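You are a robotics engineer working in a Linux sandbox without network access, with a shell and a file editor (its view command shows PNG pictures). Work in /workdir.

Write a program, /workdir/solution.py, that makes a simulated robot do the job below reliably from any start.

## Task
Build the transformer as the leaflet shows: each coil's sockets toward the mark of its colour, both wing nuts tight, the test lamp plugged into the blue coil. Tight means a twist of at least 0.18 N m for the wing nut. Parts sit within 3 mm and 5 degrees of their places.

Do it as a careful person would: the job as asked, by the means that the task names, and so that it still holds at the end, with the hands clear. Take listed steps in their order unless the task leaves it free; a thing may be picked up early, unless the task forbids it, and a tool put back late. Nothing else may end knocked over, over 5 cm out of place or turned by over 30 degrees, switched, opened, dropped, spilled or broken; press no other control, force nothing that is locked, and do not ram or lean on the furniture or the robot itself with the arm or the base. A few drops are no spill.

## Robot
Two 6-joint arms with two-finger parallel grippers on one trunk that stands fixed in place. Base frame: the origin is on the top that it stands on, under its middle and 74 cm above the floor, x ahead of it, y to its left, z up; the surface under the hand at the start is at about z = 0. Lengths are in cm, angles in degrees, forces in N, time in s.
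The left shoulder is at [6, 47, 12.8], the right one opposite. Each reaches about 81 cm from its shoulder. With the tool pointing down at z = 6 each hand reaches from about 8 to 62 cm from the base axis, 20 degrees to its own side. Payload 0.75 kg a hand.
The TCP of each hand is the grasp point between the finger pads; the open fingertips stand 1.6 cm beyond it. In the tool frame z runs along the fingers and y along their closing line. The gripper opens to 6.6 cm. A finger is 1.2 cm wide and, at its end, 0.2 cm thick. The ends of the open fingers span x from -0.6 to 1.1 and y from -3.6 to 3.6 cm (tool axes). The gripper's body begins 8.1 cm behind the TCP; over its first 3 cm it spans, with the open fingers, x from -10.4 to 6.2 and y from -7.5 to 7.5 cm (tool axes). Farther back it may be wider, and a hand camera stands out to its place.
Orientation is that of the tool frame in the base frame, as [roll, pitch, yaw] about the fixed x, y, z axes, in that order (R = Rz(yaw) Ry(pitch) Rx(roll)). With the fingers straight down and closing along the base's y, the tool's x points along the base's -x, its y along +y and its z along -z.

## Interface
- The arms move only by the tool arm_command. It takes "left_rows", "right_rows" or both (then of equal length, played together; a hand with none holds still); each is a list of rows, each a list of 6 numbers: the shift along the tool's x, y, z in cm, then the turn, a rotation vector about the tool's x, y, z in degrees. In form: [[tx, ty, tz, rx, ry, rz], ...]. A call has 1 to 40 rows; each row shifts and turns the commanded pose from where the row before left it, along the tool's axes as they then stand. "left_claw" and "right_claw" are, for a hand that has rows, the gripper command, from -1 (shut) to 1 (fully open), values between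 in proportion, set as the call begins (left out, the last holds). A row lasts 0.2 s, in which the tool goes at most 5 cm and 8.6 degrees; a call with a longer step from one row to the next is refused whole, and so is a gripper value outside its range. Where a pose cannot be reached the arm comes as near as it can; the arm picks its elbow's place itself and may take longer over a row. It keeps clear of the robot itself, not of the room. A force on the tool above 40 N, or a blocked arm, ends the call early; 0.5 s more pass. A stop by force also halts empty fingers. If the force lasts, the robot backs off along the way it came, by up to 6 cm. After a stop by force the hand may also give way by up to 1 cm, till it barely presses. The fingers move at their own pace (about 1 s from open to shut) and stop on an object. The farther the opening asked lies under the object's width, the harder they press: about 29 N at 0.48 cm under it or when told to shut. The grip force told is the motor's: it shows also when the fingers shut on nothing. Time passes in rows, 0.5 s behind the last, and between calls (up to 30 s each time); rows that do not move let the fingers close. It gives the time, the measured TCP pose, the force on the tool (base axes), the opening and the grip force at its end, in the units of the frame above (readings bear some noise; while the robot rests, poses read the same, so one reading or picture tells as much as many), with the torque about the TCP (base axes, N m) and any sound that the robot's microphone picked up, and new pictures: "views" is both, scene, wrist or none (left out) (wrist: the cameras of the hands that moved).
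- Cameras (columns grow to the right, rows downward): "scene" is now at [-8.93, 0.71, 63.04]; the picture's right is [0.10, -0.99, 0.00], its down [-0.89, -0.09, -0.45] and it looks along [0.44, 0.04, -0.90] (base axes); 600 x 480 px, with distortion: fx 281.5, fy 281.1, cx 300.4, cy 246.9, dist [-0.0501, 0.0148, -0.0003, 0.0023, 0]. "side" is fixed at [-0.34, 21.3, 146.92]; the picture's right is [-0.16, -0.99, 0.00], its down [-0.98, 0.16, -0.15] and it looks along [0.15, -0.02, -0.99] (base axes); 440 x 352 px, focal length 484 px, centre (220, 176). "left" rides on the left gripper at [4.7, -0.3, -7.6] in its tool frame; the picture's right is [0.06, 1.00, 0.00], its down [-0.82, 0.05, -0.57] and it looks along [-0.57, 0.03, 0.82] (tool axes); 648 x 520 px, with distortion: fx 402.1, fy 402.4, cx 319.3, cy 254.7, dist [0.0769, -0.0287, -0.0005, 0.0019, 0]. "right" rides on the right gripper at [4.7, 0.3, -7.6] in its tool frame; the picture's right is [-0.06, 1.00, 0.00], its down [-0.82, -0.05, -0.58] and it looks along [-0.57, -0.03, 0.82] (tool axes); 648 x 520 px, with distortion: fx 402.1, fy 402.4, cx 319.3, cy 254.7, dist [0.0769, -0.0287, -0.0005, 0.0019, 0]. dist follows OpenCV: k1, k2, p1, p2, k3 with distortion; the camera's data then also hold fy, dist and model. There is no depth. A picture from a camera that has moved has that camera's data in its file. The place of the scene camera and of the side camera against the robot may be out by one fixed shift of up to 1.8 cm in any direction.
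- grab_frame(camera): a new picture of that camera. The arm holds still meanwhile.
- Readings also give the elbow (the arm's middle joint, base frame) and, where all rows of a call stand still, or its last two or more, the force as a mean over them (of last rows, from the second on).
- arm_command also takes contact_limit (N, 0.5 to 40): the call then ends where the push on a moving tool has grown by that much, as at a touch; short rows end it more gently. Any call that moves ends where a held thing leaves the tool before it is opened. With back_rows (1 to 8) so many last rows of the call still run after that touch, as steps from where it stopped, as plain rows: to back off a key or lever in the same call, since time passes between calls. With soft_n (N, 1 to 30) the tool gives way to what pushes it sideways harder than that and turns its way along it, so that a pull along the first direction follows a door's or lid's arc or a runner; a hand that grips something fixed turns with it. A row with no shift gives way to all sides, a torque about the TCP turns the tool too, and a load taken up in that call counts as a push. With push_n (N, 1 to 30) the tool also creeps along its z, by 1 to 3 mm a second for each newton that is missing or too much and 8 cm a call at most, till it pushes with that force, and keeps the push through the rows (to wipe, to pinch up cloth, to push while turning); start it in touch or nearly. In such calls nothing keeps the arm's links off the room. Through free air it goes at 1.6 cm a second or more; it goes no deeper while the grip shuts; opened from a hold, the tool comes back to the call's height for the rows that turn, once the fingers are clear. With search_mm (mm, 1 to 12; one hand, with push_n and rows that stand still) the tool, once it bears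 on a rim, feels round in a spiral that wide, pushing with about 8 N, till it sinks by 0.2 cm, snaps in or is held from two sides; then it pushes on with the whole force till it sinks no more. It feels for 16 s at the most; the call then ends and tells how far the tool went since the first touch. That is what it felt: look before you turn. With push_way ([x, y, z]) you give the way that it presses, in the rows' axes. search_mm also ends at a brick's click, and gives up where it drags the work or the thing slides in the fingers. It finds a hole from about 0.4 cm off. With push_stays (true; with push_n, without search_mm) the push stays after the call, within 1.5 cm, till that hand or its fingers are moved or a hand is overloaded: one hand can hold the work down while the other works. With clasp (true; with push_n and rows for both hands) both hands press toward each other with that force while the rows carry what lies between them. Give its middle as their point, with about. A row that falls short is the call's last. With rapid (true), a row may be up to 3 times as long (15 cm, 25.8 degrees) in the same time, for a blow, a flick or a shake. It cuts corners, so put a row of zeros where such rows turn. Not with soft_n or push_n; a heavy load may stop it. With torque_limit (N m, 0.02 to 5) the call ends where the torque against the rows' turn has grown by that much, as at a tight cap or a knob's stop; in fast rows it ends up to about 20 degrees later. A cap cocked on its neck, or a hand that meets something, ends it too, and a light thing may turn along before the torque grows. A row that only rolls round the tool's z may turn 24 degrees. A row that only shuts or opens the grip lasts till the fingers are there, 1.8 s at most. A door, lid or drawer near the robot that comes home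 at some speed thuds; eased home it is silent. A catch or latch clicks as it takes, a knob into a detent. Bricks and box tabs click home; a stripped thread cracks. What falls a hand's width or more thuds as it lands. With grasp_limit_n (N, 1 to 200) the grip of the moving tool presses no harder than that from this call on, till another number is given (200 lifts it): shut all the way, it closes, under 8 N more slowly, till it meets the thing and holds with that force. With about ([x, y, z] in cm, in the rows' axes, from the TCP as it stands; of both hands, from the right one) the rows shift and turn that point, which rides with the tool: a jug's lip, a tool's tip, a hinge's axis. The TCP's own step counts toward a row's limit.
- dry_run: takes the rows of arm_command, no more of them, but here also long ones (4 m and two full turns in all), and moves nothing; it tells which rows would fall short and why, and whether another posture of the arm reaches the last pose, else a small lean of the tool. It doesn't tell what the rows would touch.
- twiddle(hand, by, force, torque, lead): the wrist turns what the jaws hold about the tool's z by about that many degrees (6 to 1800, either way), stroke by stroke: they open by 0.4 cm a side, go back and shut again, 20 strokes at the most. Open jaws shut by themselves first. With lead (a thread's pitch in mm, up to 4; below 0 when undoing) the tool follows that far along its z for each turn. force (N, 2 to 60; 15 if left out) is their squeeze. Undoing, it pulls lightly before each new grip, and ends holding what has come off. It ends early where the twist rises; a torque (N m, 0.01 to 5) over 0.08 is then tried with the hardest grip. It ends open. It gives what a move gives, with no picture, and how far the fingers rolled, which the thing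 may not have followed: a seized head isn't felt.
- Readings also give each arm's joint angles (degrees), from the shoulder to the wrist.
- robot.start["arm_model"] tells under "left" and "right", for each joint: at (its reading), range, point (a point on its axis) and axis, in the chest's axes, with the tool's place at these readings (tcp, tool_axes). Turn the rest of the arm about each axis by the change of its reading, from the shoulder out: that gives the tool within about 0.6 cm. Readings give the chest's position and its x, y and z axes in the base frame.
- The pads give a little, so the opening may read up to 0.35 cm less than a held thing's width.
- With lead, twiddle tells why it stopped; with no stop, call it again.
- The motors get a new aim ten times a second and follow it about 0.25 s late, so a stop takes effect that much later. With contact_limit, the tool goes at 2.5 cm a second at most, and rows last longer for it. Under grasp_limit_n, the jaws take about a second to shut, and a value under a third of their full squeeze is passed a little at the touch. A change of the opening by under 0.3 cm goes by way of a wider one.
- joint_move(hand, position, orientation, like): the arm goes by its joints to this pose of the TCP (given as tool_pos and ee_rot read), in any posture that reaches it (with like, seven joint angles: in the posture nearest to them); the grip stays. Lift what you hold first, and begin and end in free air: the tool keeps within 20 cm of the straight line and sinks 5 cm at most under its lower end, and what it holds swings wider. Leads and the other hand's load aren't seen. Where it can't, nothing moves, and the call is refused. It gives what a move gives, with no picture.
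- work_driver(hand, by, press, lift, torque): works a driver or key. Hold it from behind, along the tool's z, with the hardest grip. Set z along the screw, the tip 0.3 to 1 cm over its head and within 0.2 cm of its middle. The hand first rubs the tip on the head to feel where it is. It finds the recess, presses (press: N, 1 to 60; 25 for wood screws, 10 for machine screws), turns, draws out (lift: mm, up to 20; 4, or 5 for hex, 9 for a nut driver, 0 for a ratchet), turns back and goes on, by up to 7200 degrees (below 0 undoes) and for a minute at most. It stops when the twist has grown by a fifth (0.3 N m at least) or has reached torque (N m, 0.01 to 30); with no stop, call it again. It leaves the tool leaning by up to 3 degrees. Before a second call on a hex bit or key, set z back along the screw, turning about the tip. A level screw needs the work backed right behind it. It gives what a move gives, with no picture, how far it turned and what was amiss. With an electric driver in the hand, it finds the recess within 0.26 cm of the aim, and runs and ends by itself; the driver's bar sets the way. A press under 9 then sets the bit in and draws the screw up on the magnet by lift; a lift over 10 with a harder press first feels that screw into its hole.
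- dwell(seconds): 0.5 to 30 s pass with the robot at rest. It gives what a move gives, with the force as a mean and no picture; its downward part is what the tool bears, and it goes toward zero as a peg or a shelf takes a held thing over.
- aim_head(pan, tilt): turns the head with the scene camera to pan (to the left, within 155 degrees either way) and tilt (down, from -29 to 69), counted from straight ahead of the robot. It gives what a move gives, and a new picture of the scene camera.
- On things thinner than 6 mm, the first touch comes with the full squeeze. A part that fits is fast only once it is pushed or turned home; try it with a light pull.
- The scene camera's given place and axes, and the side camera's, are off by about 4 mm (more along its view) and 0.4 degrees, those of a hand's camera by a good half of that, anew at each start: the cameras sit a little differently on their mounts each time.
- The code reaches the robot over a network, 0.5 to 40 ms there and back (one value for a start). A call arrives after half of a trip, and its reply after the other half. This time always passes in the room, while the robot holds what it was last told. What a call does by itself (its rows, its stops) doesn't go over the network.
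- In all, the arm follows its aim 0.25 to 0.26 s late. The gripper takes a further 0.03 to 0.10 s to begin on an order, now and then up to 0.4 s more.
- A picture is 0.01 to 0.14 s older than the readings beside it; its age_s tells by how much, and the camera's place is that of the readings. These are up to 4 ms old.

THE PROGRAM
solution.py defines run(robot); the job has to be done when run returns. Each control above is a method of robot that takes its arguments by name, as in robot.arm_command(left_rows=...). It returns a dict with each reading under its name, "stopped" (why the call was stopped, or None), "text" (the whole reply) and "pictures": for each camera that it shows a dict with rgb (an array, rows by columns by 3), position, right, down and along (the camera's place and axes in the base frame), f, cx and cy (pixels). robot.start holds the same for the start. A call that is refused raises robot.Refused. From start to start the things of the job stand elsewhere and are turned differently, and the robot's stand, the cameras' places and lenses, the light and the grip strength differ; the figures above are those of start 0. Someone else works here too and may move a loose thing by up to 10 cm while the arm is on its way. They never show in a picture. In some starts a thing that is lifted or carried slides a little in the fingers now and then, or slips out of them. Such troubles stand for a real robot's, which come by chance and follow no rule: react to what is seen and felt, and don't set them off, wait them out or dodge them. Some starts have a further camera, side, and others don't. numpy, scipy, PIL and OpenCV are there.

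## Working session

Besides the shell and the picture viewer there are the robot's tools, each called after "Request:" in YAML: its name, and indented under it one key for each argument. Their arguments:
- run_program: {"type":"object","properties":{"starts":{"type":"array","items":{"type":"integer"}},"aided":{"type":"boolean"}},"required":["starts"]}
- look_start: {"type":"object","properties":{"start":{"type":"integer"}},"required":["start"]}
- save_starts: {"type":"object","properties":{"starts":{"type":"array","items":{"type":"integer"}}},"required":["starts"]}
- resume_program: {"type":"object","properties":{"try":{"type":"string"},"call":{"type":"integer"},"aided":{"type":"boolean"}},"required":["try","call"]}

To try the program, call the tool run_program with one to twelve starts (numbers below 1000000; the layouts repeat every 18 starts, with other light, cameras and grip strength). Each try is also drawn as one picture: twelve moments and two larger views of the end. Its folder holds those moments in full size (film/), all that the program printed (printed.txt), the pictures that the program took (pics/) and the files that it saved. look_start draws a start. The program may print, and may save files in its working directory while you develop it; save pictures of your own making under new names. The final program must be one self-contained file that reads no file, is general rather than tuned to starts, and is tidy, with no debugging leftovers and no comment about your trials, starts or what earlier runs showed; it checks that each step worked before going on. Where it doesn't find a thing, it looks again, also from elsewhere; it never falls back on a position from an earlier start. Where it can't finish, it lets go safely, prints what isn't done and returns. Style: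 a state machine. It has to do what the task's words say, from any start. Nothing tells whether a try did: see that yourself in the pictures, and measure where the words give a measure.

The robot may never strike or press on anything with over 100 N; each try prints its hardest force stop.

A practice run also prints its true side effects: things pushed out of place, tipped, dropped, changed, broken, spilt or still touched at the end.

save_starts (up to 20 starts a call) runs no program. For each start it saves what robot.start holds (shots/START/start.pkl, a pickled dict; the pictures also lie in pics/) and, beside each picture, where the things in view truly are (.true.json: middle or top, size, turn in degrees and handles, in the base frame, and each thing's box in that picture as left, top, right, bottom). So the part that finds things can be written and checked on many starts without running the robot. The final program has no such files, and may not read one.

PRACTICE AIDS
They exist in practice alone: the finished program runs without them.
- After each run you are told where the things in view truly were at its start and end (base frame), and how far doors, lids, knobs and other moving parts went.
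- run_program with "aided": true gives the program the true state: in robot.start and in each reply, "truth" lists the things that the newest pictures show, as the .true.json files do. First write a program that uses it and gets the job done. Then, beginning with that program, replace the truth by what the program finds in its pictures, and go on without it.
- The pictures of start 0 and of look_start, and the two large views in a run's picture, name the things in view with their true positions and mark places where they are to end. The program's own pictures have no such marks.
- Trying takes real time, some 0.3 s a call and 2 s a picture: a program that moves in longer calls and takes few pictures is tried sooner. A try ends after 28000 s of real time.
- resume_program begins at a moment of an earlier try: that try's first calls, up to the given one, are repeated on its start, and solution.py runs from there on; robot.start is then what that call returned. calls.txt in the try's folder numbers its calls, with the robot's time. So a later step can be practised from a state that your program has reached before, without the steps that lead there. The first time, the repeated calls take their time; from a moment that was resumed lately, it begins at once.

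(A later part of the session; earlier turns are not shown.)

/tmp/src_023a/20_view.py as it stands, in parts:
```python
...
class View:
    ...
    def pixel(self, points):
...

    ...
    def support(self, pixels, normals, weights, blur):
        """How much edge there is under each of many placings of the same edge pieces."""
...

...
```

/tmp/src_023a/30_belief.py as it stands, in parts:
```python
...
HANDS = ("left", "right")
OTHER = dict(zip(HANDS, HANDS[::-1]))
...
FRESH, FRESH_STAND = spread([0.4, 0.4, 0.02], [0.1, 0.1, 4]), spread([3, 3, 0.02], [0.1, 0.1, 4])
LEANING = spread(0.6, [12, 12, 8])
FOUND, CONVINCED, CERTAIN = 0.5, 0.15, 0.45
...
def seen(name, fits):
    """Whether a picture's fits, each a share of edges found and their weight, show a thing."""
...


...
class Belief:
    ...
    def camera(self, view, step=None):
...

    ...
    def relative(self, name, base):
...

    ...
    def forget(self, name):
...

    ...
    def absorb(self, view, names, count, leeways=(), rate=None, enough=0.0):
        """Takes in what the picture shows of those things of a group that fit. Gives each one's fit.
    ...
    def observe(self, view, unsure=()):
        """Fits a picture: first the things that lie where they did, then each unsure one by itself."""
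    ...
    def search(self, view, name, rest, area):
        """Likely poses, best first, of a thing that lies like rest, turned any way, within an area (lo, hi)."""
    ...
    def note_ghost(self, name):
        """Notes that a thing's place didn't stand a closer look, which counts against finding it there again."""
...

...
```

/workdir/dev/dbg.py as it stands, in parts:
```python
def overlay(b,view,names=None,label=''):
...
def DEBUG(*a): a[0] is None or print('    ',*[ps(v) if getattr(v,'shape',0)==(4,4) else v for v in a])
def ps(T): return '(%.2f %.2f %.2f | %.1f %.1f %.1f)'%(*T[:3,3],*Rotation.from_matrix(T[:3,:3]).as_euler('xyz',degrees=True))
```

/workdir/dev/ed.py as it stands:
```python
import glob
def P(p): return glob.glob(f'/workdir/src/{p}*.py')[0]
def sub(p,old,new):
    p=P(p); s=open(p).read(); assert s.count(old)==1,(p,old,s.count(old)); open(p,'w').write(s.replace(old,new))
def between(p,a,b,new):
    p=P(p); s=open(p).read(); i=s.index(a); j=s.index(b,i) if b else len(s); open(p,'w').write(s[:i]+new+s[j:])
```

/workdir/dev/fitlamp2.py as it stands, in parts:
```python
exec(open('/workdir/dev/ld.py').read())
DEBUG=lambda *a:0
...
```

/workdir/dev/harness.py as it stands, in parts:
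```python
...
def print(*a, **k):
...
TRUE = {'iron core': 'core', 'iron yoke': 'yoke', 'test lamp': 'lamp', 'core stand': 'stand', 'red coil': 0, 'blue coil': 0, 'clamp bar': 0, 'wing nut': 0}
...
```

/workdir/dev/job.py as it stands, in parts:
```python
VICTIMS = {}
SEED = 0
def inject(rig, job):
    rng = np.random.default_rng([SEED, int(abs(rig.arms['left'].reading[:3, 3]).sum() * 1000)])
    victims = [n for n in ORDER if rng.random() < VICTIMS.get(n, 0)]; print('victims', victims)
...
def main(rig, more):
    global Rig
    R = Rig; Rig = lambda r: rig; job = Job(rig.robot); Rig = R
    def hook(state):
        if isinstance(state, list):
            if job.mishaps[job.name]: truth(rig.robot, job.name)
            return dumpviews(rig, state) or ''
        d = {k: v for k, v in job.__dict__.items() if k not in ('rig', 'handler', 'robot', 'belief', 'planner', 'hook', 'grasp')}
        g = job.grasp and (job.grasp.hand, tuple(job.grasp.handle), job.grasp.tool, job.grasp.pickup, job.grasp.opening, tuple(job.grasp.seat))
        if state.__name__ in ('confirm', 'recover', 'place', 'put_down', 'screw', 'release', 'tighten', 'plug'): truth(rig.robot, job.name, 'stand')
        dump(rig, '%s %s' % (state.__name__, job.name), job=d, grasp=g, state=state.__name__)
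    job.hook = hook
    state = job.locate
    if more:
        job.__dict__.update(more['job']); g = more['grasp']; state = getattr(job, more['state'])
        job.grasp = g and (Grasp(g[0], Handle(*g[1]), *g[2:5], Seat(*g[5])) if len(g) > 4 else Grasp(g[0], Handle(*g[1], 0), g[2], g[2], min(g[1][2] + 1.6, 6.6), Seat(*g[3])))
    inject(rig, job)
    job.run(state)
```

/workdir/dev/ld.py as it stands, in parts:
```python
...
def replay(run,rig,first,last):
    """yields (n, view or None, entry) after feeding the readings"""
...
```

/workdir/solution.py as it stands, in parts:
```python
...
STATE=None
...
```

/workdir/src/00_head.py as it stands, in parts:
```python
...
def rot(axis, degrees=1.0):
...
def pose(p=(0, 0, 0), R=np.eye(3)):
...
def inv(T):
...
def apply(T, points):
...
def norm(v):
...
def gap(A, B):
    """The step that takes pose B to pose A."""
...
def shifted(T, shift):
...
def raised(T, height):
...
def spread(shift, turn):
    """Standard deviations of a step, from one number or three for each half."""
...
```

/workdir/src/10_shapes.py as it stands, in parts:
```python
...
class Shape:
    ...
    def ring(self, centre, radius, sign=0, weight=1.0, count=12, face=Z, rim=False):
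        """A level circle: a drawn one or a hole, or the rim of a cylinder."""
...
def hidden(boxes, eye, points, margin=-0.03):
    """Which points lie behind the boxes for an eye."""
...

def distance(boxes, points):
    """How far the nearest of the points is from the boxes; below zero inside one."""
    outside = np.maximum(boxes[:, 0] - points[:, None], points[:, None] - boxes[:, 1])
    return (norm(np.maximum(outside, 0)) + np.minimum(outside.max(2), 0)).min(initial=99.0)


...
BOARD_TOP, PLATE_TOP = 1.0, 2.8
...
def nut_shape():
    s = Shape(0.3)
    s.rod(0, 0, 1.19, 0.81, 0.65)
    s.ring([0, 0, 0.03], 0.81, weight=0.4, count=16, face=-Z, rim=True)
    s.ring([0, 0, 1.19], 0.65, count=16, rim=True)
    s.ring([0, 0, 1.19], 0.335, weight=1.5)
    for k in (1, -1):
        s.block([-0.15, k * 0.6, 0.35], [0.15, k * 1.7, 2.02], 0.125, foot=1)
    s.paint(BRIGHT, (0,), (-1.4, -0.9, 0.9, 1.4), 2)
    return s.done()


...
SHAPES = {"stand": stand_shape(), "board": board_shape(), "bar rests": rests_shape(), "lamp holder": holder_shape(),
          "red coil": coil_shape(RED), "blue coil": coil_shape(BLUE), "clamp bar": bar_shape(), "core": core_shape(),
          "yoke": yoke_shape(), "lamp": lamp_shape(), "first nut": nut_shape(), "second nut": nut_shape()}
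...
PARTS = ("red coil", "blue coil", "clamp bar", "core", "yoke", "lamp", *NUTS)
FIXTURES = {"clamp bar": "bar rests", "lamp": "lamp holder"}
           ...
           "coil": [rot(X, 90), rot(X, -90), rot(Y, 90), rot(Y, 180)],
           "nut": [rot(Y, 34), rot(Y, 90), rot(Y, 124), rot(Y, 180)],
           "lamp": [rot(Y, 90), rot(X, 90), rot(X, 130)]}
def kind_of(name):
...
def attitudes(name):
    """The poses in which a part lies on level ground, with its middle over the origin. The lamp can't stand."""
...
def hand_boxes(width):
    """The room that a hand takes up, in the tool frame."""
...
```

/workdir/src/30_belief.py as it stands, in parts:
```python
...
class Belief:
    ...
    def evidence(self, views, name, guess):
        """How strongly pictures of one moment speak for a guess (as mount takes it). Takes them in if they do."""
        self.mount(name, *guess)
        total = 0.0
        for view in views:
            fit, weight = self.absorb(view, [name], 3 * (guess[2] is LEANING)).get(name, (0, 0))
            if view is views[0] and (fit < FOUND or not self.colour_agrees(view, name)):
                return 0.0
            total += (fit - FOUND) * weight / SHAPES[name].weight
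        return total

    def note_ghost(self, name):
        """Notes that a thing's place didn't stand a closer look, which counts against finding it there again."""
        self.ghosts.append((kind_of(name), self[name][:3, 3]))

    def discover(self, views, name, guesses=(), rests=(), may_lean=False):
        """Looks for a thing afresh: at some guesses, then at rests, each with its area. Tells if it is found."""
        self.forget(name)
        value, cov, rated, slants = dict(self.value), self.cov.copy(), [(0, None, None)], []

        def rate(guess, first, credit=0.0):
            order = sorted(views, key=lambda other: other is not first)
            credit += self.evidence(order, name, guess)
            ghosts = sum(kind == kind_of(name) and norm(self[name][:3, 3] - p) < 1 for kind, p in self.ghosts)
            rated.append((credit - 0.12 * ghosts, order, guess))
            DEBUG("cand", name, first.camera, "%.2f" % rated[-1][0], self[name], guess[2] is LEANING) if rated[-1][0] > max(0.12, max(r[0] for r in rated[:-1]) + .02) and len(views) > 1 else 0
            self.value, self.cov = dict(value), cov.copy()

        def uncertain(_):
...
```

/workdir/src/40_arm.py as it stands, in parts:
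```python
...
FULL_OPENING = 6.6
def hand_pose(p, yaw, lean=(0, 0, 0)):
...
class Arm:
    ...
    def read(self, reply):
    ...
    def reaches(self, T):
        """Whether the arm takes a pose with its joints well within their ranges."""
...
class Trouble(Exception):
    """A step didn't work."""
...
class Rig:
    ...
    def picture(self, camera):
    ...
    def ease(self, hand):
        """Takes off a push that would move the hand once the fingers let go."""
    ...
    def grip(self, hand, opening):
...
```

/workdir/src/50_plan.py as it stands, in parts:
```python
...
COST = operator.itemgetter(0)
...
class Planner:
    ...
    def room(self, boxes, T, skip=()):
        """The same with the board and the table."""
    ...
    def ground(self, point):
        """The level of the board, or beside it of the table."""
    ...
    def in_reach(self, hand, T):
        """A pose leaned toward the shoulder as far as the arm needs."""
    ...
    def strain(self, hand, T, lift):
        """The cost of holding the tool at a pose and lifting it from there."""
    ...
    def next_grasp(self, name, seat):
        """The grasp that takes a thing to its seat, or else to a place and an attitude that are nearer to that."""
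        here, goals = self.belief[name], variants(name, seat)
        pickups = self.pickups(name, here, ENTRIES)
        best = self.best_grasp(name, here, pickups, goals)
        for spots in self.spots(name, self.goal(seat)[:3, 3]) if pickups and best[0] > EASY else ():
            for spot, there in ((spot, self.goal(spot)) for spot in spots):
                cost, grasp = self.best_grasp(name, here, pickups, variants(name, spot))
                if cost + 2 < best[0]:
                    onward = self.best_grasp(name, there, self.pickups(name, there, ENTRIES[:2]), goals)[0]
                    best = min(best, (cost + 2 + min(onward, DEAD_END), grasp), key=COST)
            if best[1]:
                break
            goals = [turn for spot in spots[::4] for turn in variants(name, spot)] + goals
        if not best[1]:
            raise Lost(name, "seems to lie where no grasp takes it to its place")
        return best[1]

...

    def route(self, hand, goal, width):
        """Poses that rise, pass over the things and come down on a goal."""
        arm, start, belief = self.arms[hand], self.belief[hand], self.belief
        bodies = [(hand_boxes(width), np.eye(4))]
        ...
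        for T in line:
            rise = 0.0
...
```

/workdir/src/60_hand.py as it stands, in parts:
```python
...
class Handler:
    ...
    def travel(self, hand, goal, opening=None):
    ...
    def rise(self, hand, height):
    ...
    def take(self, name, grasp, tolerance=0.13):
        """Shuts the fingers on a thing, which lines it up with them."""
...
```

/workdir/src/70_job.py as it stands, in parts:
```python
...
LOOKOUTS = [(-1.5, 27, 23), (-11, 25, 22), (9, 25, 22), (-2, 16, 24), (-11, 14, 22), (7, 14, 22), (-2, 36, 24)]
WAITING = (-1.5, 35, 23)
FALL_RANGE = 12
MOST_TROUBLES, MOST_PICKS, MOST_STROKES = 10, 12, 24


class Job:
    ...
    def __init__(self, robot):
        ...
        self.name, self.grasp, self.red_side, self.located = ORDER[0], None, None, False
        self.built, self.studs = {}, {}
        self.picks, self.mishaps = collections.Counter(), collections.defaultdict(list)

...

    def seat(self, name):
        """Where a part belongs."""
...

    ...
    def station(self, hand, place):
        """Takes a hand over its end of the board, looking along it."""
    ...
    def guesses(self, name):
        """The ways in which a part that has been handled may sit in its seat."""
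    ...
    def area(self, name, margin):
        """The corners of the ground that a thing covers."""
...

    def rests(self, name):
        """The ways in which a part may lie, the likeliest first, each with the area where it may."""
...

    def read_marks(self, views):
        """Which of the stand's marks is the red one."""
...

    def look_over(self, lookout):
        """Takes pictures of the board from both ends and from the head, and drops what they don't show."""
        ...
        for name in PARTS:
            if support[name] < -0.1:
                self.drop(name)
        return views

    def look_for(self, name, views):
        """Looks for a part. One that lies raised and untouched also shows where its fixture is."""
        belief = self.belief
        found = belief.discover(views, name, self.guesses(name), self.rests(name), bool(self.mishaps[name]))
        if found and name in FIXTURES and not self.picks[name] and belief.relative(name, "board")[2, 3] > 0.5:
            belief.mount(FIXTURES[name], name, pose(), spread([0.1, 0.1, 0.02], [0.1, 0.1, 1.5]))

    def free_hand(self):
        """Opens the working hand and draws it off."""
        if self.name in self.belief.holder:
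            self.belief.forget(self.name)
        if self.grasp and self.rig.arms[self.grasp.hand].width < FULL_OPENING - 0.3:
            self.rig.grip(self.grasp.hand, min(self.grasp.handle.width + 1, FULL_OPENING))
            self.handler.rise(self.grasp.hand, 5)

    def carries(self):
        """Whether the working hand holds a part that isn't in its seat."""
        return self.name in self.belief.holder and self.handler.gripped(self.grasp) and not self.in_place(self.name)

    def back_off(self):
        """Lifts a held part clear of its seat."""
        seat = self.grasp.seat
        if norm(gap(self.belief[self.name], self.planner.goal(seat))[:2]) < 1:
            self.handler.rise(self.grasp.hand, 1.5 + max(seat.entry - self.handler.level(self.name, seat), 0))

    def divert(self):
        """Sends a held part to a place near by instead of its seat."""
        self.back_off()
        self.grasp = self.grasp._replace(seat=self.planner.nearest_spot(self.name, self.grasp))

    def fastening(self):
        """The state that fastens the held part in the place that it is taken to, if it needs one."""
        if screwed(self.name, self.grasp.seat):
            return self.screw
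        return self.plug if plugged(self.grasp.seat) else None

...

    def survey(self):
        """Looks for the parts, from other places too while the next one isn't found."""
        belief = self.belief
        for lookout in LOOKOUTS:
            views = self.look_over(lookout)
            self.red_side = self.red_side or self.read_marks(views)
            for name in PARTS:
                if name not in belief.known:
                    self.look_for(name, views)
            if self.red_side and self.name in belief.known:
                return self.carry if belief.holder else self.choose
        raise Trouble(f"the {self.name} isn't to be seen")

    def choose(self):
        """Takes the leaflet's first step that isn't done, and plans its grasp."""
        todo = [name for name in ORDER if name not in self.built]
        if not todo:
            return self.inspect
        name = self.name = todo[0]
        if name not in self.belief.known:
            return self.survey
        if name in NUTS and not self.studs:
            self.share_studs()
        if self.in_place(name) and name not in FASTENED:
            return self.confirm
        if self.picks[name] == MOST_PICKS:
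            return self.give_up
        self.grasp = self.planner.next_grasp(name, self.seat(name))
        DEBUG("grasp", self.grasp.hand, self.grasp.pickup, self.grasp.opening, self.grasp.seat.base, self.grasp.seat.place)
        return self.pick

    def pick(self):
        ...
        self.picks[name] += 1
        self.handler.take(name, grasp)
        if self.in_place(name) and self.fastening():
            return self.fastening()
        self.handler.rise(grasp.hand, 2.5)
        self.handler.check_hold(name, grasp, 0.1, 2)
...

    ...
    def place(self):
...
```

```bash
cd /workdir; sed -i 's/ENTRIES\[:2\]/ENTRIES[:1]/' src/50_plan.py; cat > /tmp/e4.py <<'E'
from ed import *
sub('10','''    s.ring([0, 0, 1.19], 0.335, weight=1.5)
''','''    s.ring([0, 0, 1.19], 0.335, weight=1.5)
    for radius, count in ((0.335, 12), (0.81, 20)):
        s.ring([0, 0, 0], radius, count=count, face=-Z)
''')
sub('10','''"nut": [rot(Y, 34), rot(Y, 90), rot(Y, 124), rot(Y, 180)],''','''"nut": [rot(Y, 34), *(rot(X, roll) @ rot(Y, 90) for roll in (0, 20, -20)), rot(Y, 124), rot(Y, 180)],''')
sub('30','''            total += (fit - FOUND) * weight / SHAPES[name].weight
        return total
''','''            total += (fit - FOUND) * weight / SHAPES[name].weight
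        return total * np.sqrt(3 / len(views))
''')
between('30','    def note_ghost','''        self.forget(name)
        value, cov, rated''','''    def note_ghost(self, name):
        """Notes that a thing's pose didn't stand a closer look, which counts against finding it so again."""
        self.ghosts.append((kind_of(name), apply(self[name], SHAPES[name].frame)))

    def ghosts_like(self, name):
        shape = SHAPES[name]
        return sum(distance(shape.boxes, apply(inv(self[name]), points), np.max) < 0.6
                   for kind, points in self.ghosts if kind == kind_of(name))

    def discover(self, views, name, guesses=(), rests=(), may_lean=False):
        """Looks for a thing afresh: at some guesses, then at rests, each with its area. Gives the evidence."""
''')
sub('30','''            ghosts = sum(kind == kind_of(name) and norm(self[name][:3, 3] - p) < 1 for kind, p in self.ghosts)
            rated.append((credit - 0.12 * ghosts, order, guess))''','''            rated.append((credit - 0.12 * self.ghosts_like(name), order, guess))''')
sub('30',''' + .02) and len(views) > 1 else 0''',''' + .02) and (len(views) > 1 or may_lean) else 0''')
sub('30','''            self.forget(name)
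            return False
        return self.evidence(order, name, guess) > 0''','''            self.forget(name)
            return 0
        self.evidence(order, name, guess)
        return evidence''')
sub('10','''def distance(boxes, points):
    """How far the nearest of the points is from the boxes; below zero inside one."""
    outside = np.maximum(boxes[:, 0] - points[:, None], points[:, None] - boxes[:, 1])
    return (norm(np.maximum(outside, 0)) + np.minimum(outside.max(2), 0)).min(initial=99.0)
''','''def distance(boxes, points, which=np.min):
    """How far the nearest of the points, or another, is from the boxes; below zero inside one."""
    outside = np.maximum(boxes[:, 0] - points[:, None], points[:, None] - boxes[:, 1])
    return which((norm(np.maximum(outside, 0)) + np.minimum(outside.max(2), 0)).min(1))
''')
sub('50','''    def route(''','''    def viewpoint(self, point, away):
        """A hand, and its pose, whose camera looks at a point from about that far off, past the things."""
        around, found = point + np.array([X, -X, Y, -Y]) * 1.5, []
        for hand, yaw, more in itertools.product(HANDS, range(0, 360, 30), (0, 4, 8)):
            mount, upright = self.belief.value[hand, "mount"], hand_pose(point, yaw)
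            T = self.in_reach(hand, shifted(upright, point - apply(upright @ mount, (away + more) * Z)))
            if self.room(hand_boxes(FULL_OPENING), T) > 2 and self.arms[hand].reaches(T):
                hiding = sum(hidden(SHAPES[name].boxes, apply(inv(self.belief[name]), (T @ mount)[:3, 3]),
                                    apply(inv(self.belief[name]), around)).sum() for name in self.belief.known)
                swing = abs(gap(T, self.belief[hand])[5])
                found.append((hiding + more / 8 + 3 * self.strain(hand, T, 0) + swing / 360, hand, T))
        if not found:
            raise Trouble("no hand gets near enough for a closer look")
        return min(found, key=COST)[1:]

    def route(''')
sub('70','''FALL_RANGE = 12
MOST_TROUBLES, MOST_PICKS, MOST_STROKES = 10, 12, 24
''','''FALL_RANGE, CLOSE_RANGE = 12, 7
ROUND_ABOUT = [np.zeros(2)] + [radius * rot(Z, angle)[:2, 0] for radius in (10, 19) for angle in range(0, 360, 60)]
MOST_TROUBLES, MOST_PICKS, MOST_STROKES = 10, 12, 24
''')
between('70','''        self.built, self.studs = {}, {}''','''    def seat(''','''        self.built, self.studs, self.lost_at, self.misses = {}, {}, {}, 0
        self.picks, self.troubles = collections.Counter(), collections.Counter()

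    def run(self, state):
        while state:
            try:
                DEBUG(self.hook(state))
                state = state()
            except (Trouble, self.robot.Refused) as trouble:
                print(f"Trouble at the {self.name}: {trouble}.")
                if isinstance(trouble, Lost) and trouble.name == "stand":
                    self.located = False
                elif isinstance(trouble, Lost):
                    self.belief.note_ghost(trouble.name)
                    self.drop(trouble.name)
                self.troubles[self.name] += 1
                state = self.recover if self.troubles[self.name] <= MOST_TROUBLES else self.give_up

    # Helpers

    def drop(self, name):
        """Gives up what was known of a thing's place."""
        self.belief.forget(name)
        self.built.pop(name, None)
        self.lost_at.setdefault(name, self.belief[name][:2, 3])

''')
between('70','''    def rests(self, name):''','''    def read_marks''','''    def laid_out(self, name):
        """The ways in which a part stands on the board or on its fixture, each with the area where it may."""
        heights = [-SHAPES[FIXTURES[name]].lo[2]] if name in FIXTURES else []
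        return [(pose((self.belief["board"][2, 3] + height) * Z), self.area("board", 2))
                for height in heights + [0] * (name != "lamp")]

    def fallen(self, name, point, reach):
        """The ways in which a part may have come to lie near a point, each with the area where it may."""
        belief, near = self.belief, point + np.array([[-reach], [reach]])
        grounds = [(self.planner.ground(np.r_[point, 0]), np.clip(near, *self.area("board", 8))),
                   (belief["stand"][2, 3], np.clip(near, *self.area("stand", 0)))]
        for other in self.built if SHAPES[name].radius > 3 else ():
            grounds.append((belief[other][2, 3] + SHAPES[other].hi[2], np.clip(near, *self.area(other, 1))))
        return [(raised(T, level), area) for T in attitudes(name) for level, area in grounds]

''')
between('70','''    def look_for(self''','''    def carries(''','''    def look_for(self, name, views):
        """Gives the evidence for a part. One that lies raised and untouched also shows where its fixture is."""
        belief, rests, astray = self.belief, self.laid_out(name), name == self.name and name in self.lost_at
        if astray:
            rests += self.fallen(name, self.lost_at[name], FALL_RANGE * (1 + self.misses % 2))
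        evidence = belief.discover(views, name, self.guesses(name), rests, astray)
        if evidence and name in FIXTURES and not self.picks[name] and belief.relative(name, "board")[2, 3] > 0.5:
            belief.mount(FIXTURES[name], name, pose(), spread([0.1, 0.1, 0.02], [0.1, 0.1, 1.5]))
        return evidence

    def look_closely(self, point):
        """Looks for the next part round a point, from near by. Tells whether it is found."""
        belief, name = self.belief, self.name
        hand, T = self.planner.viewpoint(point, 17 + 1.5 * SHAPES[name].radius)
        self.station(OTHER[hand], WAITING)
        self.handler.travel(hand, T, FULL_OPENING)
        belief.forget(name)
        belief.observe(view := self.rig.picture(hand))
        DEBUG("closely", point, self.hook([view]))
        near = point[:2] + np.array([[-CLOSE_RANGE], [CLOSE_RANGE]])
        rests = [(rest, np.clip(near, *area)) for rest, area in self.laid_out(name) if rest[2, 3] > point[2] - 2
                 and name in FIXTURES] + self.fallen(name, point[:2], CLOSE_RANGE)
        return belief.discover([view], name, self.guesses(name), rests, may_lean=True)

    def free_hand(self):
        """Opens the working hand and draws it off."""
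        if self.name in self.belief.holder:
            self.drop(self.name)
        if self.grasp and self.belief[self.grasp.hand][2, 3] < WAITING[2] - 3:
            hand = self.grasp.hand
            self.rig.ease(hand)
            self.rig.grip(hand, np.clip(self.grasp.handle.width + 1, self.rig.arms[hand].width, FULL_OPENING))
            self.handler.rise(hand, 5)

''')
between('70','''    def survey(self):''','''    def choose(''','''    def survey(self):
        """Looks for the parts, each time from another place while the next one isn't found."""
        views = self.look_over(LOOKOUTS[self.misses % len(LOOKOUTS)])
        self.red_side = self.red_side or self.read_marks(views)
        evidence = {name: self.look_for(name, views) for name in PARTS if name not in self.belief.known}
        doubtful = self.name in self.lost_at and evidence.get(self.name, CERTAIN) < CERTAIN
        return self.examine if doubtful else self.resume

    def examine(self):
        """Looks closely where a part that has gone astray seems to be, then round where it was lost."""
        belief, name = self.belief, self.name
        if name in belief.known:
            seeming = belief[name]
            if self.look_closely(apply(seeming, SHAPES[name].middle)):
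                return self.resume
            belief.note_ghost(name)
        point = np.clip(self.lost_at[name] + ROUND_ABOUT[self.misses], *self.area("board", 3))
        self.look_closely(np.r_[point, PLATE_TOP])
        return self.resume

    def resume(self):
        """Goes on with the job if the marks and the next part have been found, or else with the search."""
        if self.red_side and self.name in self.belief.known:
            return self.carry if self.belief.holder else self.choose
        self.misses += 1
        if self.misses < len(ROUND_ABOUT):
            return self.survey
        print(f"The {self.name if self.red_side else 'red mark'} isn't to be seen.")
        return self.give_up

''')
sub('70','''            seeming = belief[name]
            if self.look_closely(apply(seeming, SHAPES[name].middle)):''','''            if self.look_closely(apply(belief[name], SHAPES[name].middle)):''')
sub('70','''        self.handler.take(name, grasp)
''','''        self.handler.take(name, grasp)
        self.lost_at.pop(name, None)
        self.misses = 0
''')
sub('70','''        near = point[:2] + np.array([[-CLOSE_RANGE], [CLOSE_RANGE]])
        rests = [(rest, np.clip(near, *area)) for rest, area in self.laid_out(name) if rest[2, 3] > point[2] - 2
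                 and name in FIXTURES] + self.fallen(name, point[:2], CLOSE_RANGE)
        return belief.discover([view], name, self.guesses(name), rests, may_lean=True)
''','''        rests = self.fallen(name, point[:2], CLOSE_RANGE)
        return belief.discover([view], name, self.guesses(name), rests, may_lean=True)
''')
sub('70','''        return [(raised(T, level), area) for T in attitudes(name) for level, area in grounds]
''','''        on_fixture = [(rest, np.clip(near, *area)) for rest, area in self.laid_out(name)[:name in FIXTURES]]
        return on_fixture + [(raised(T, level), area) for T in attitudes(name) for level, area in grounds]
''')
sub('70','''            if support[name] < -0.1:
                self.drop(name)''','''            if support[name] < -0.1:
                self.drop(name)''')
s=open('/workdir/dev/job.py').read()
s=s.replace("if job.mishaps[job.name]:","if job.name in job.lost_at:")
s=s.replace("        job.__dict__.update(more['job']);","""        for k, v in more['job'].pop('mishaps', {}).items():
            if v and k == more['job']['name']: job.lost_at[k] = v[-1]; job.troubles[k] = 1
        rig.belief.ghosts = [g for g in rig.belief.ghosts if g[1].ndim == 2]
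        job.__dict__.update(more['job']);""")
open('/workdir/dev/job.py','w').write(s)
E
PYTHONPATH=dev python /tmp/e4.py; grep -n "mishaps" src/*.py; grep -n "distance(" src/*.py | cut -c1-150; python dev/mk.py job 022_start6 453
```

```text
src/10_shapes.py:120:def distance(boxes, points, which=np.min):
src/30_belief.py:118:        return ["stand"] + [name for name in parts if distance(
src/30_belief.py:368:        return sum(distance(shape.boxes, apply(inv(self[name]), points), np.max) < 0.6
src/50_plan.py:57:        lo, hi, least = corners.min(0) - 4, corners.max(0) + 4, distance(TRUNK, corners)
src/50_plan.py:62:                least = min(least, distance(boxes, apply(inv(T), points)),
src/50_plan.py:63:                            distance(shape.boxes, apply(inv(B), corners)))
2073 lines
```

```bash
cd /workdir; cat > /tmp/e5.py <<'E'
from ed import *
sub('70','''        on_fixture = [(rest, np.clip(near, *area)) for rest, area in self.laid_out(name)[:name in FIXTURES]]
        return on_fixture + [(raised(T, level), area) for T in attitudes(name) for level, area in grounds]
''','''        rests = [(raised(T, level), area) for T in attitudes(name) for level, area in grounds]
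        if (fixture := FIXTURES.get(name)) in belief.known:
            rests.insert(0, (pose(belief[fixture][2, 3] * Z), np.clip(near, *self.area(fixture, 2))))
        return rests
''')
s=open('/workdir/dev/job.py').read()
s=s.replace("SEED = 0\n","SEED = 0\nSTOP = ()\n").replace("    job.hook = hook\n","        if state.__name__ in STOP: raise StopIteration\n    job.hook = hook\n").replace("    job.run(state)","    with contextlib.suppress(StopIteration): job.run(state)")
open('/workdir/dev/job.py','w').write(s)
E
PYTHONPATH=dev python /tmp/e5.py; X="STOP=('screw','confirm')" python dev/mk.py job 022_start6 453; cat > dev/q.sh <<'E'
#!/bin/bash
# short log without moves
d=$(ls -d /workdir/runs/${1:-*}* | tail -1); echo $d
grep -v -E "arm_com|TRUE core stand|support|^ *level|held \{|widened|look scene|STATE.*(resume|carry)" $d/dev.txt | sed -E 's/(stand|lamp holder|core|red coil|blue coil) [0-9.]+\/[0-9]+ //g' | awk '$0!=p{print} {p=$0}' | cut -c1-${W:-170}
E
chmod +x dev/q.sh
```

```text
2077 lines
```

Request:
resume_program:
  try: "022_start6"
  call: 453
  aided: true

```text
start 6: the program ran to its end; ended at 1470 s after 132 calls; force stops 1, the hardest at 43 N; side effects: none; picture: runs/023_start6/film.png
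truly, at the start (base frame, cm): iron core middle [35.6, 19.5, 4.6], turned -90.0 degrees; red coil middle [24.5, 22.8, 3.1], turned -82.0 degrees; blue coil middle [24.8, 14.1, 3.1], turned -96.0 degrees; iron yoke middle [38.4, -27.5, 2.0], turned -4.0 degrees; clamp bar middle [29.8, -22.5, 2.2], turned -90.0 degrees; wing nut middle [20.9, -16.0, 2.0], turned -160.0 degrees; wing nut middle [23.3, -21.2, 2.0], turned -160.0 degrees; test lamp middle [22.1, -27.5, 3.8], turned -90.0 degrees; core stand middle [25.3, -2.0, 7.2], turned -90.0 degrees; grey work board middle [30.6, -2.0, 1.3], turned -90.0 degrees; red banana plug middle [22.0, 36.0, 0.6], turned 94.0 degrees; red patch lead middle [37.0, 38.0, 0.2]; knurled nut middle [21.9, -44.5, 1.7], turned 180.0 degrees; red banana plug middle [22.0, 40.0, 0.6], turned 117.0 degrees; transformer leaflet middle [60.6, 36.5, 13.3], turned -90.0 degrees; yellow banana plug middle [22.0, 42.4, 0.6], turned -95.0 degrees
truly, at the end (base frame, cm): iron core middle [26.6, -2.0, 6.4], turned -90.0 degrees; red coil middle [25.2, 1.6, 6.9], turned -89.0 degrees; blue coil middle [25.3, -5.8, 6.9], turned -89.0 degrees; iron yoke middle [26.6, -2.0, 10.4], turned 91.0 degrees; clamp bar middle [26.6, -2.1, 11.8], turned 90.0 degrees; wing nut middle [39.9, 10.8, 1.8], turned 179.0 degrees; wing nut middle [26.6, -9.8, 13.2], turned 101.0 degrees; test lamp middle [22.1, -27.5, 3.8], turned -90.0 degrees; grey work board middle [30.6, -2.0, 1.3], turned -90.0 degrees; core stand middle [25.4, -2.0, 7.2], turned -90.0 degrees; red banana plug middle [22.0, 36.0, 0.6], turned 94.0 degrees; red banana plug middle [22.0, 40.0, 0.6], turned 117.0 degrees; red patch lead middle [37.0, 38.0, 0.2]; yellow banana plug middle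 [22.0, 42.4, 0.6], turned -95.0 degrees; yellow banana plug middle [22.0, 46.4, 0.6], turned 91.0 degrees; yellow patch lead middle [37.0, 44.4, 0.2]
Trouble at the second nut: the second nut isn't where it was.
Not done: second nut, lamp
```

```bash
cd /workdir; dev/q.sh 023 | grep -v "26.6, -9.8" | head -90
```

```text
/workdir/runs/023_start6
victims []
== STATE 453 survey second nut
  #458 look right clamp bar 0.81/80 yoke 0.65/25 lamp 0.67/65 first nut 0.60/56
  #458 look left clamp bar 0.85/73 yoke 0.68/12 lamp 0.70/51 first nut 0.46/67
   TRUE wing nut [39.9, 10.8, 1.8] 179.0 90 [0.4, 3.1]
     cand second nut right 0.30 (39.89 12.18 1.81 | 90.0 70.0 -1.3) False
     cand second nut scene 0.33 (39.81 12.16 1.81 | 90.0 70.0 1.2) False
     cand second nut left 0.55 (39.87 9.73 1.81 | -90.0 70.0 0.1) False
== STATE 458 choose second nut
     grasp left (-0.94 -0.63 1.94 | 153.0 50.0 180.0) 5.0 board (-7.50 -10.00 0.00 | 0.0 0.0 90.0)
== STATE 458 pick second nut
  #461 look left second nut 0.53/45
  #463 look left second nut 0.49/45
   TRUE wing nut [39.9, 10.8, 1.8] 179.0 90 [0.4, 3.1]
Trouble at the second nut: the second nut isn't where it was.
   TRUE wing nut [39.9, 10.8, 1.8] 179.0 90 [0.4, 3.1]
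== STATE 463 recover second nut
== STATE 466 survey second nut
  #471 look right clamp bar 0.81/80 yoke 0.63/25 lamp 0.69/63 first nut 0.62/57
  #471 look left clamp bar 0.82/78 yoke 0.73/20 lamp 0.70/51 first nut 0.42/67
   TRUE wing nut [39.9, 10.8, 1.8] 179.0 90 [0.4, 3.1]
     cand second nut scene 0.16 (39.63 9.76 1.80 | -75.6 90.0 9.9) False
     cand second nut right 0.31 (39.88 12.20 1.81 | 90.0 70.0 -2.3) False
     cand second nut scene 0.34 (39.79 12.18 1.81 | 90.0 70.0 0.9) False
     cand second nut left 0.39 (39.88 9.77 1.81 | -90.0 70.0 1.6) False
== STATE 471 examine second nut
  #474 look left blue coil 0.62/9
   TRUE wing nut [39.9, 10.8, 1.8] 179.0 90 [0.4, 3.1]
     closely [39.84 10.78  1.8 ] 
  #476 look left blue coil 0.62/8
   TRUE wing nut [39.9, 10.8, 1.8] 179.0 90 [0.4, 3.1]
     closely [40.06  9.45  2.8 ] 
== STATE 476 survey second nut
  #481 look right clamp bar 0.78/75 yoke 0.78/23 lamp 0.69/35 first nut 0.61/68
  #481 look left clamp bar 0.71/78 yoke 0.67/23 lamp 0.68/66 first nut 0.50/74
   TRUE wing nut [39.9, 10.8, 1.8] 179.0 90 [0.4, 3.1]
     cand second nut scene 0.26 (39.91 9.66 1.81 | -84.9 90.0 11.6) False
     cand second nut right 0.34 (39.90 12.10 1.82 | 90.0 70.0 -1.5) False
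     cand second nut scene 0.38 (39.87 12.09 1.82 | 90.0 70.0 -0.4) False
== STATE 481 examine second nut
  #484 look left blue coil 0.65/9
   TRUE wing nut [39.9, 10.8, 1.8] 179.0 90 [0.4, 3.1]
     closely [39.86 11.08  1.82] 
  #486 look left 
   TRUE wing nut [39.9, 10.8, 1.8] 179.0 90 [0.4, 3.1]
     closely [46.21  9.45  2.8 ] 
     cand second nut left 0.15 (39.63 8.99 0.81 | -90.0 70.0 -0.8) False
== STATE 486 survey second nut
  #491 look right clamp bar 0.73/67 yoke 0.52/28 lamp 0.83/36
  #491 look left clamp bar 0.67/52 yoke 0.38/28 lamp 0.70/29 first nut 0.49/65
   TRUE wing nut [39.9, 10.8, 1.8] 179.0 90 [0.4, 3.1]
     cand second nut left 0.24 (39.92 9.67 1.82 | -90.0 70.0 0.5) False
== STATE 491 examine second nut
  #494 look left blue coil 0.63/9
   TRUE wing nut [39.9, 10.8, 1.8] 179.0 90 [0.4, 3.1]
     closely [39.91 10.68  1.82] 
  #496 look left stand 0.59/26
   TRUE wing nut [39.9, 10.8, 1.8] 179.0 90 [0.4, 3.1]
     closely [45.06 18.11  2.8 ] 
== STATE 496 survey second nut
  #501 look right clamp bar 0.80/80 yoke 0.74/25 first nut 0.75/59
  #501 look left clamp bar 0.79/78 yoke 0.61/25 lamp 0.70/51 first nut 0.48/69
   TRUE wing nut [39.9, 10.8, 1.8] 179.0 90 [0.4, 3.1]
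     cand second nut left 0.24 (39.94 12.08 1.81 | 90.0 70.0 -1.2) False
     cand second nut scene 0.27 (39.91 12.07 1.81 | 90.0 70.0 -0.7) False
== STATE 501 examine second nut
  #504 look left blue coil 0.68/7
   TRUE wing nut [39.9, 10.8, 1.8] 179.0 90 [0.4, 3.1]
     closely [39.89 11.06  1.81] 
  #506 look left red coil 0.75/16
   TRUE wing nut [39.9, 10.8, 1.8] 179.0 90 [0.4, 3.1]
     closely [35.06 18.11  2.8 ] 
== STATE 506 survey second nut
  #511 look right clamp bar 0.76/70 yoke 0.75/23 first nut 0.90/14
  #511 look left clamp bar 0.67/63 yoke 0.68/23 lamp 0.71/51 first nut 0.45/54
   TRUE wing nut [39.9, 10.8, 1.8] 179.0 90 [0.4, 3.1]
     cand second nut left 0.14 (20.36 1.60 1.01 | -0.0 0.0 0.2) False
     cand second nut scene 0.17 (18.90 17.74 1.00 | 0.0 0.0 -0.5) False
== STATE 511 examine second nut
  #514 look left red coil 0.68/74
   TRUE wing nut [39.9, 10.8, 1.8] 179.0 90 [0.4, 3.1]
     closely [18.9  17.74  2.01] 
  #516 look left clamp bar 0.70/24
   TRUE wing nut [39.9, 10.8, 1.8] 179.0 90 [0.4, 3.1]
     closely [30.06  9.45  2.8 ] 
== STATE 516 survey second nut
  #521 look right clamp bar 0.70/44 yoke 0.64/18
  #521 look left clamp bar 0.64/28 yoke 0.59/18 lamp 0.64/47 first nut 0.54/68
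   TRUE wing nut [39.9, 10.8, 1.8] 179.0 90 [0.4, 3.1]
```

```bash
cd /workdir; python - <<'E'
import cv2,numpy as np
ims=[cv2.imread(f'runs/023_start6/o{n}.jpg') for n in ('0461l','0463l','0474l','0476l')]
cv2.imwrite('/tmp/m.png',np.vstack([np.hstack([i[250:850,350:950] for i in ims])]))
E
```

```text
(no output)
```

View /tmp/m.png

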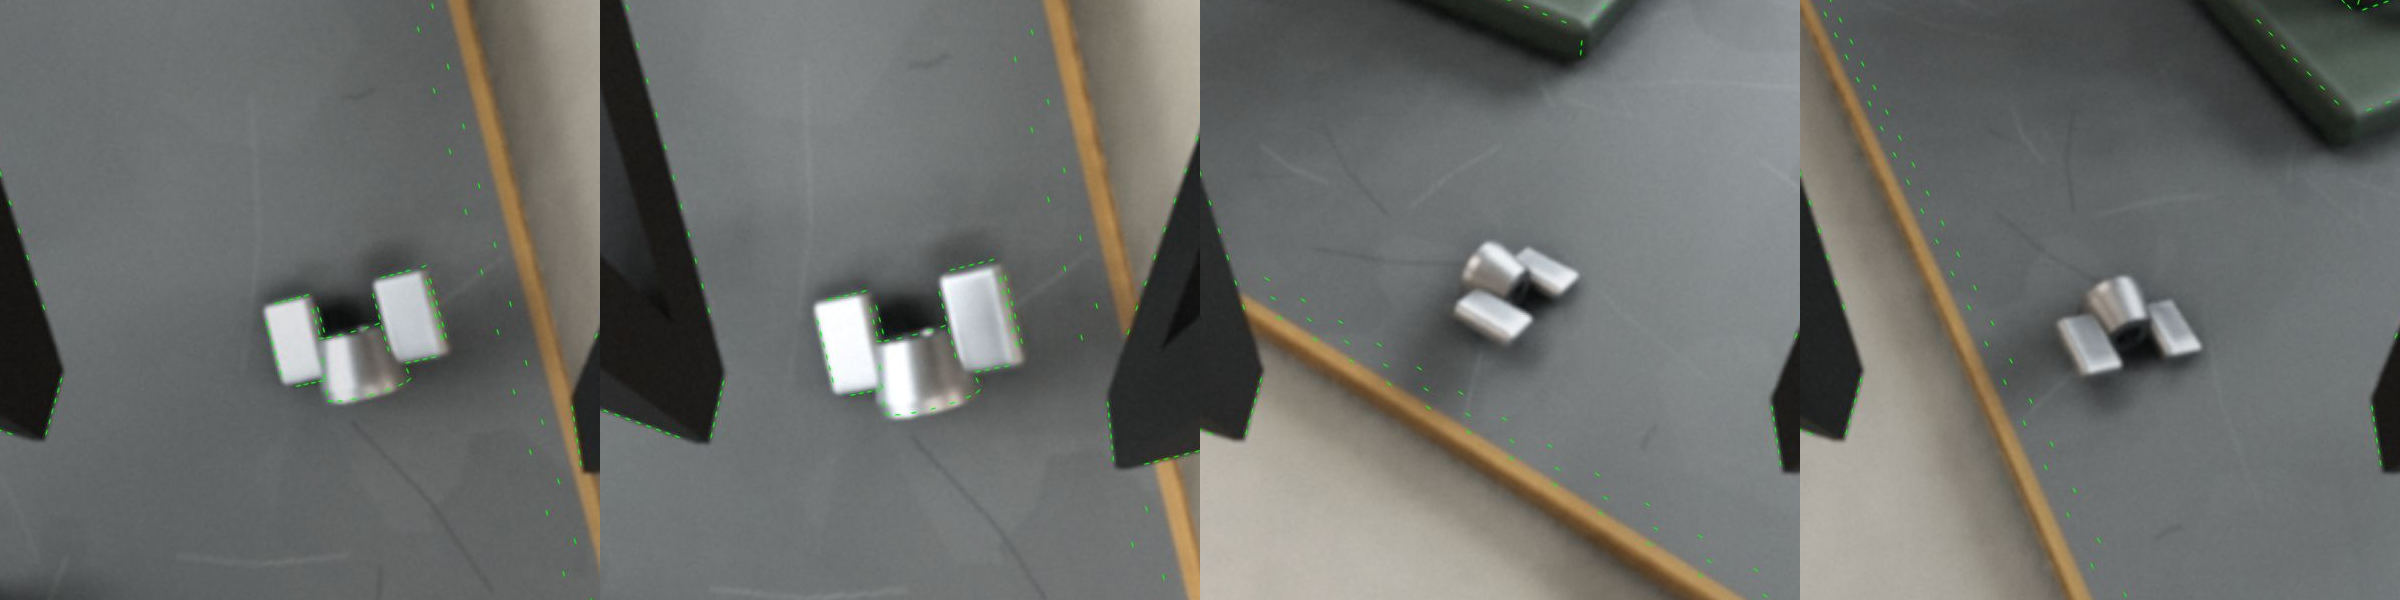

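```bash
cd /workdir; cat > /tmp/t.py <<'E'
exec(open('/workdir/dev/ld.py').read())
run='023_start6'; name='second nut'
rig=state(run,471); b=rig.belief; T0=b[name]; ims=[]
for n,v,e in replay(run,rig,471,476):
    if v is None: continue
    b.forget(name); b.observe(v)
    val,cov=dict(b.value),b.cov.copy()
    for sig in (FRESH,LEANING):
        b.mount(name,None,T0,sig); f=b.absorb(v,[name],8); print(n,f,ps(b[name]),SHAPES[name].weight)
        im=overlay(b,v,[name]); c=v.pixel(apply(inv(b.camera(v)[0])@b[name],SHAPES[name].middle)); c=np.int32(2*(v.size-c))
        ims.append(cv2.resize(im[c[1]-100:c[1]+100,c[0]-100:c[0]+100],None,fx=3,fy=3))
        b.value,b.cov=dict(val),cov.copy()
    near=T0[:2,3]+np.array([[-7],[7]])
    for A in attitudes(name):
        t=time.process_time(); found=b.search(v,name,raised(A,1.0),near); out=[]
        for T in found[:3]:
            for sig in (FRESH,LEANING):
                ev=b.evidence([v],name,(None,T,sig)); out.append('%.2f'%ev); b.value,b.cov=dict(val),cov.copy(); b.known.discard(name)
        print('  ',ps(A),'%.1fs'%(time.process_time()-t),ps(found[0]),out)
cv2.imwrite('/tmp/m.png',np.hstack(ims))
E
OPENBLAS_NUM_THREADS=1 python /tmp/t.py 2>&1 | grep -v -i gimbal
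```

```text
474 {'second nut': (np.float64(0.5617776235787658), np.float64(71.7))} (39.95 9.72 1.80 | -89.9 70.0 0.5) 78.6
474 {'second nut': (np.float64(0.6172101706385904), np.float64(71.7))} (39.58 9.51 1.13 | -81.1 71.0 8.1) 78.6
   (0.00 0.00 -0.00 | 0.0 0.0 0.0) 0.7s (40.09 11.36 1.00 | 0.0 0.0 18.0) ['0.00', '0.00', '0.00', '0.00', '0.00', '0.00']
   (-0.56 0.00 0.45 | 0.0 34.0 0.0) 1.3s (39.89 10.92 1.45 | 0.0 34.0 51.4) ['0.00', '0.00', '0.00', '0.00', '0.00', '0.00']
   (-1.01 0.00 0.81 | -0.0 90.0 0.0) 1.4s (39.58 9.76 1.81 | -78.3 90.0 0.0) ['0.00', '0.18', '0.00', '0.00', '0.00', '0.03']
   (-1.01 0.00 0.81 | 90.0 70.0 90.0) 1.6s (40.09 12.22 1.81 | 90.0 70.0 -0.0) ['0.00', '0.02', '0.00', '0.18', '0.00', '0.00']
   (-1.01 -0.00 0.81 | -90.0 70.0 -90.0) 1.4s (40.09 9.74 1.81 | -90.0 70.0 0.0) ['0.08', '0.19', '0.00', '0.00', '0.00', '0.00']
   (-0.84 0.00 1.25 | 180.0 56.0 180.0) 1.4s (39.78 9.76 2.25 | 180.0 56.0 -90.0) ['0.00', '0.17', '0.00', '0.00', '0.00', '0.00']
   (-0.00 0.00 2.02 | 180.0 0.0 180.0) 1.2s (40.39 11.82 3.02 | -180.0 0.0 -162.0) ['0.00', '0.00', '0.00', '0.00', '0.00', '0.00']
476 {'second nut': (np.float64(0.508134414273486), np.float64(74.8))} (40.00 9.66 1.79 | -89.9 70.0 0.6) 78.6
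476 {'second nut': (np.float64(0.6022309774366428), np.float64(74.4))} (39.73 9.28 0.93 | -74.3 71.9 14.3) 78.6
   (0.00 0.00 -0.00 | 0.0 0.0 0.0) 0.7s (40.25 11.52 1.00 | 0.0 0.0 54.0) ['0.00', '0.00', '0.00', '0.00', '0.00', '0.00']
   (-0.56 0.00 0.45 | 0.0 34.0 0.0) 1.2s (39.75 10.77 1.45 | 0.0 34.0 52.7) ['0.00', '0.00', '0.00', '0.12', '0.00', '0.00']
   (-1.01 0.00 0.81 | -0.0 90.0 0.0) 1.3s (39.74 9.62 1.81 | -78.3 90.0 0.0) ['0.00', '0.16', '0.00', '0.08', '0.00', '0.00']
   (-1.01 0.00 0.81 | 90.0 70.0 90.0) 1.3s (40.09 12.23 1.81 | 90.0 70.0 -0.0) ['0.00', '0.01', '0.00', '0.00', '0.00', '0.17']
   (-1.01 -0.00 0.81 | -90.0 70.0 -90.0) 1.3s (39.94 9.75 1.81 | -90.0 70.0 0.0) ['0.01', '0.15', '0.00', '0.00', '0.00', '0.16']
   (-0.84 0.00 1.25 | 180.0 56.0 180.0) 1.3s (39.67 9.62 2.25 | 180.0 56.0 -98.2) ['0.00', '0.18', '0.00', '0.00', '0.00', '0.00']
   (-0.00 0.00 2.02 | 180.0 0.0 180.0) 1.2s (39.94 10.91 3.02 | -180.0 0.0 -106.2) ['0.00', '0.00', '0.00', '0.00', '0.00', '0.00']
```

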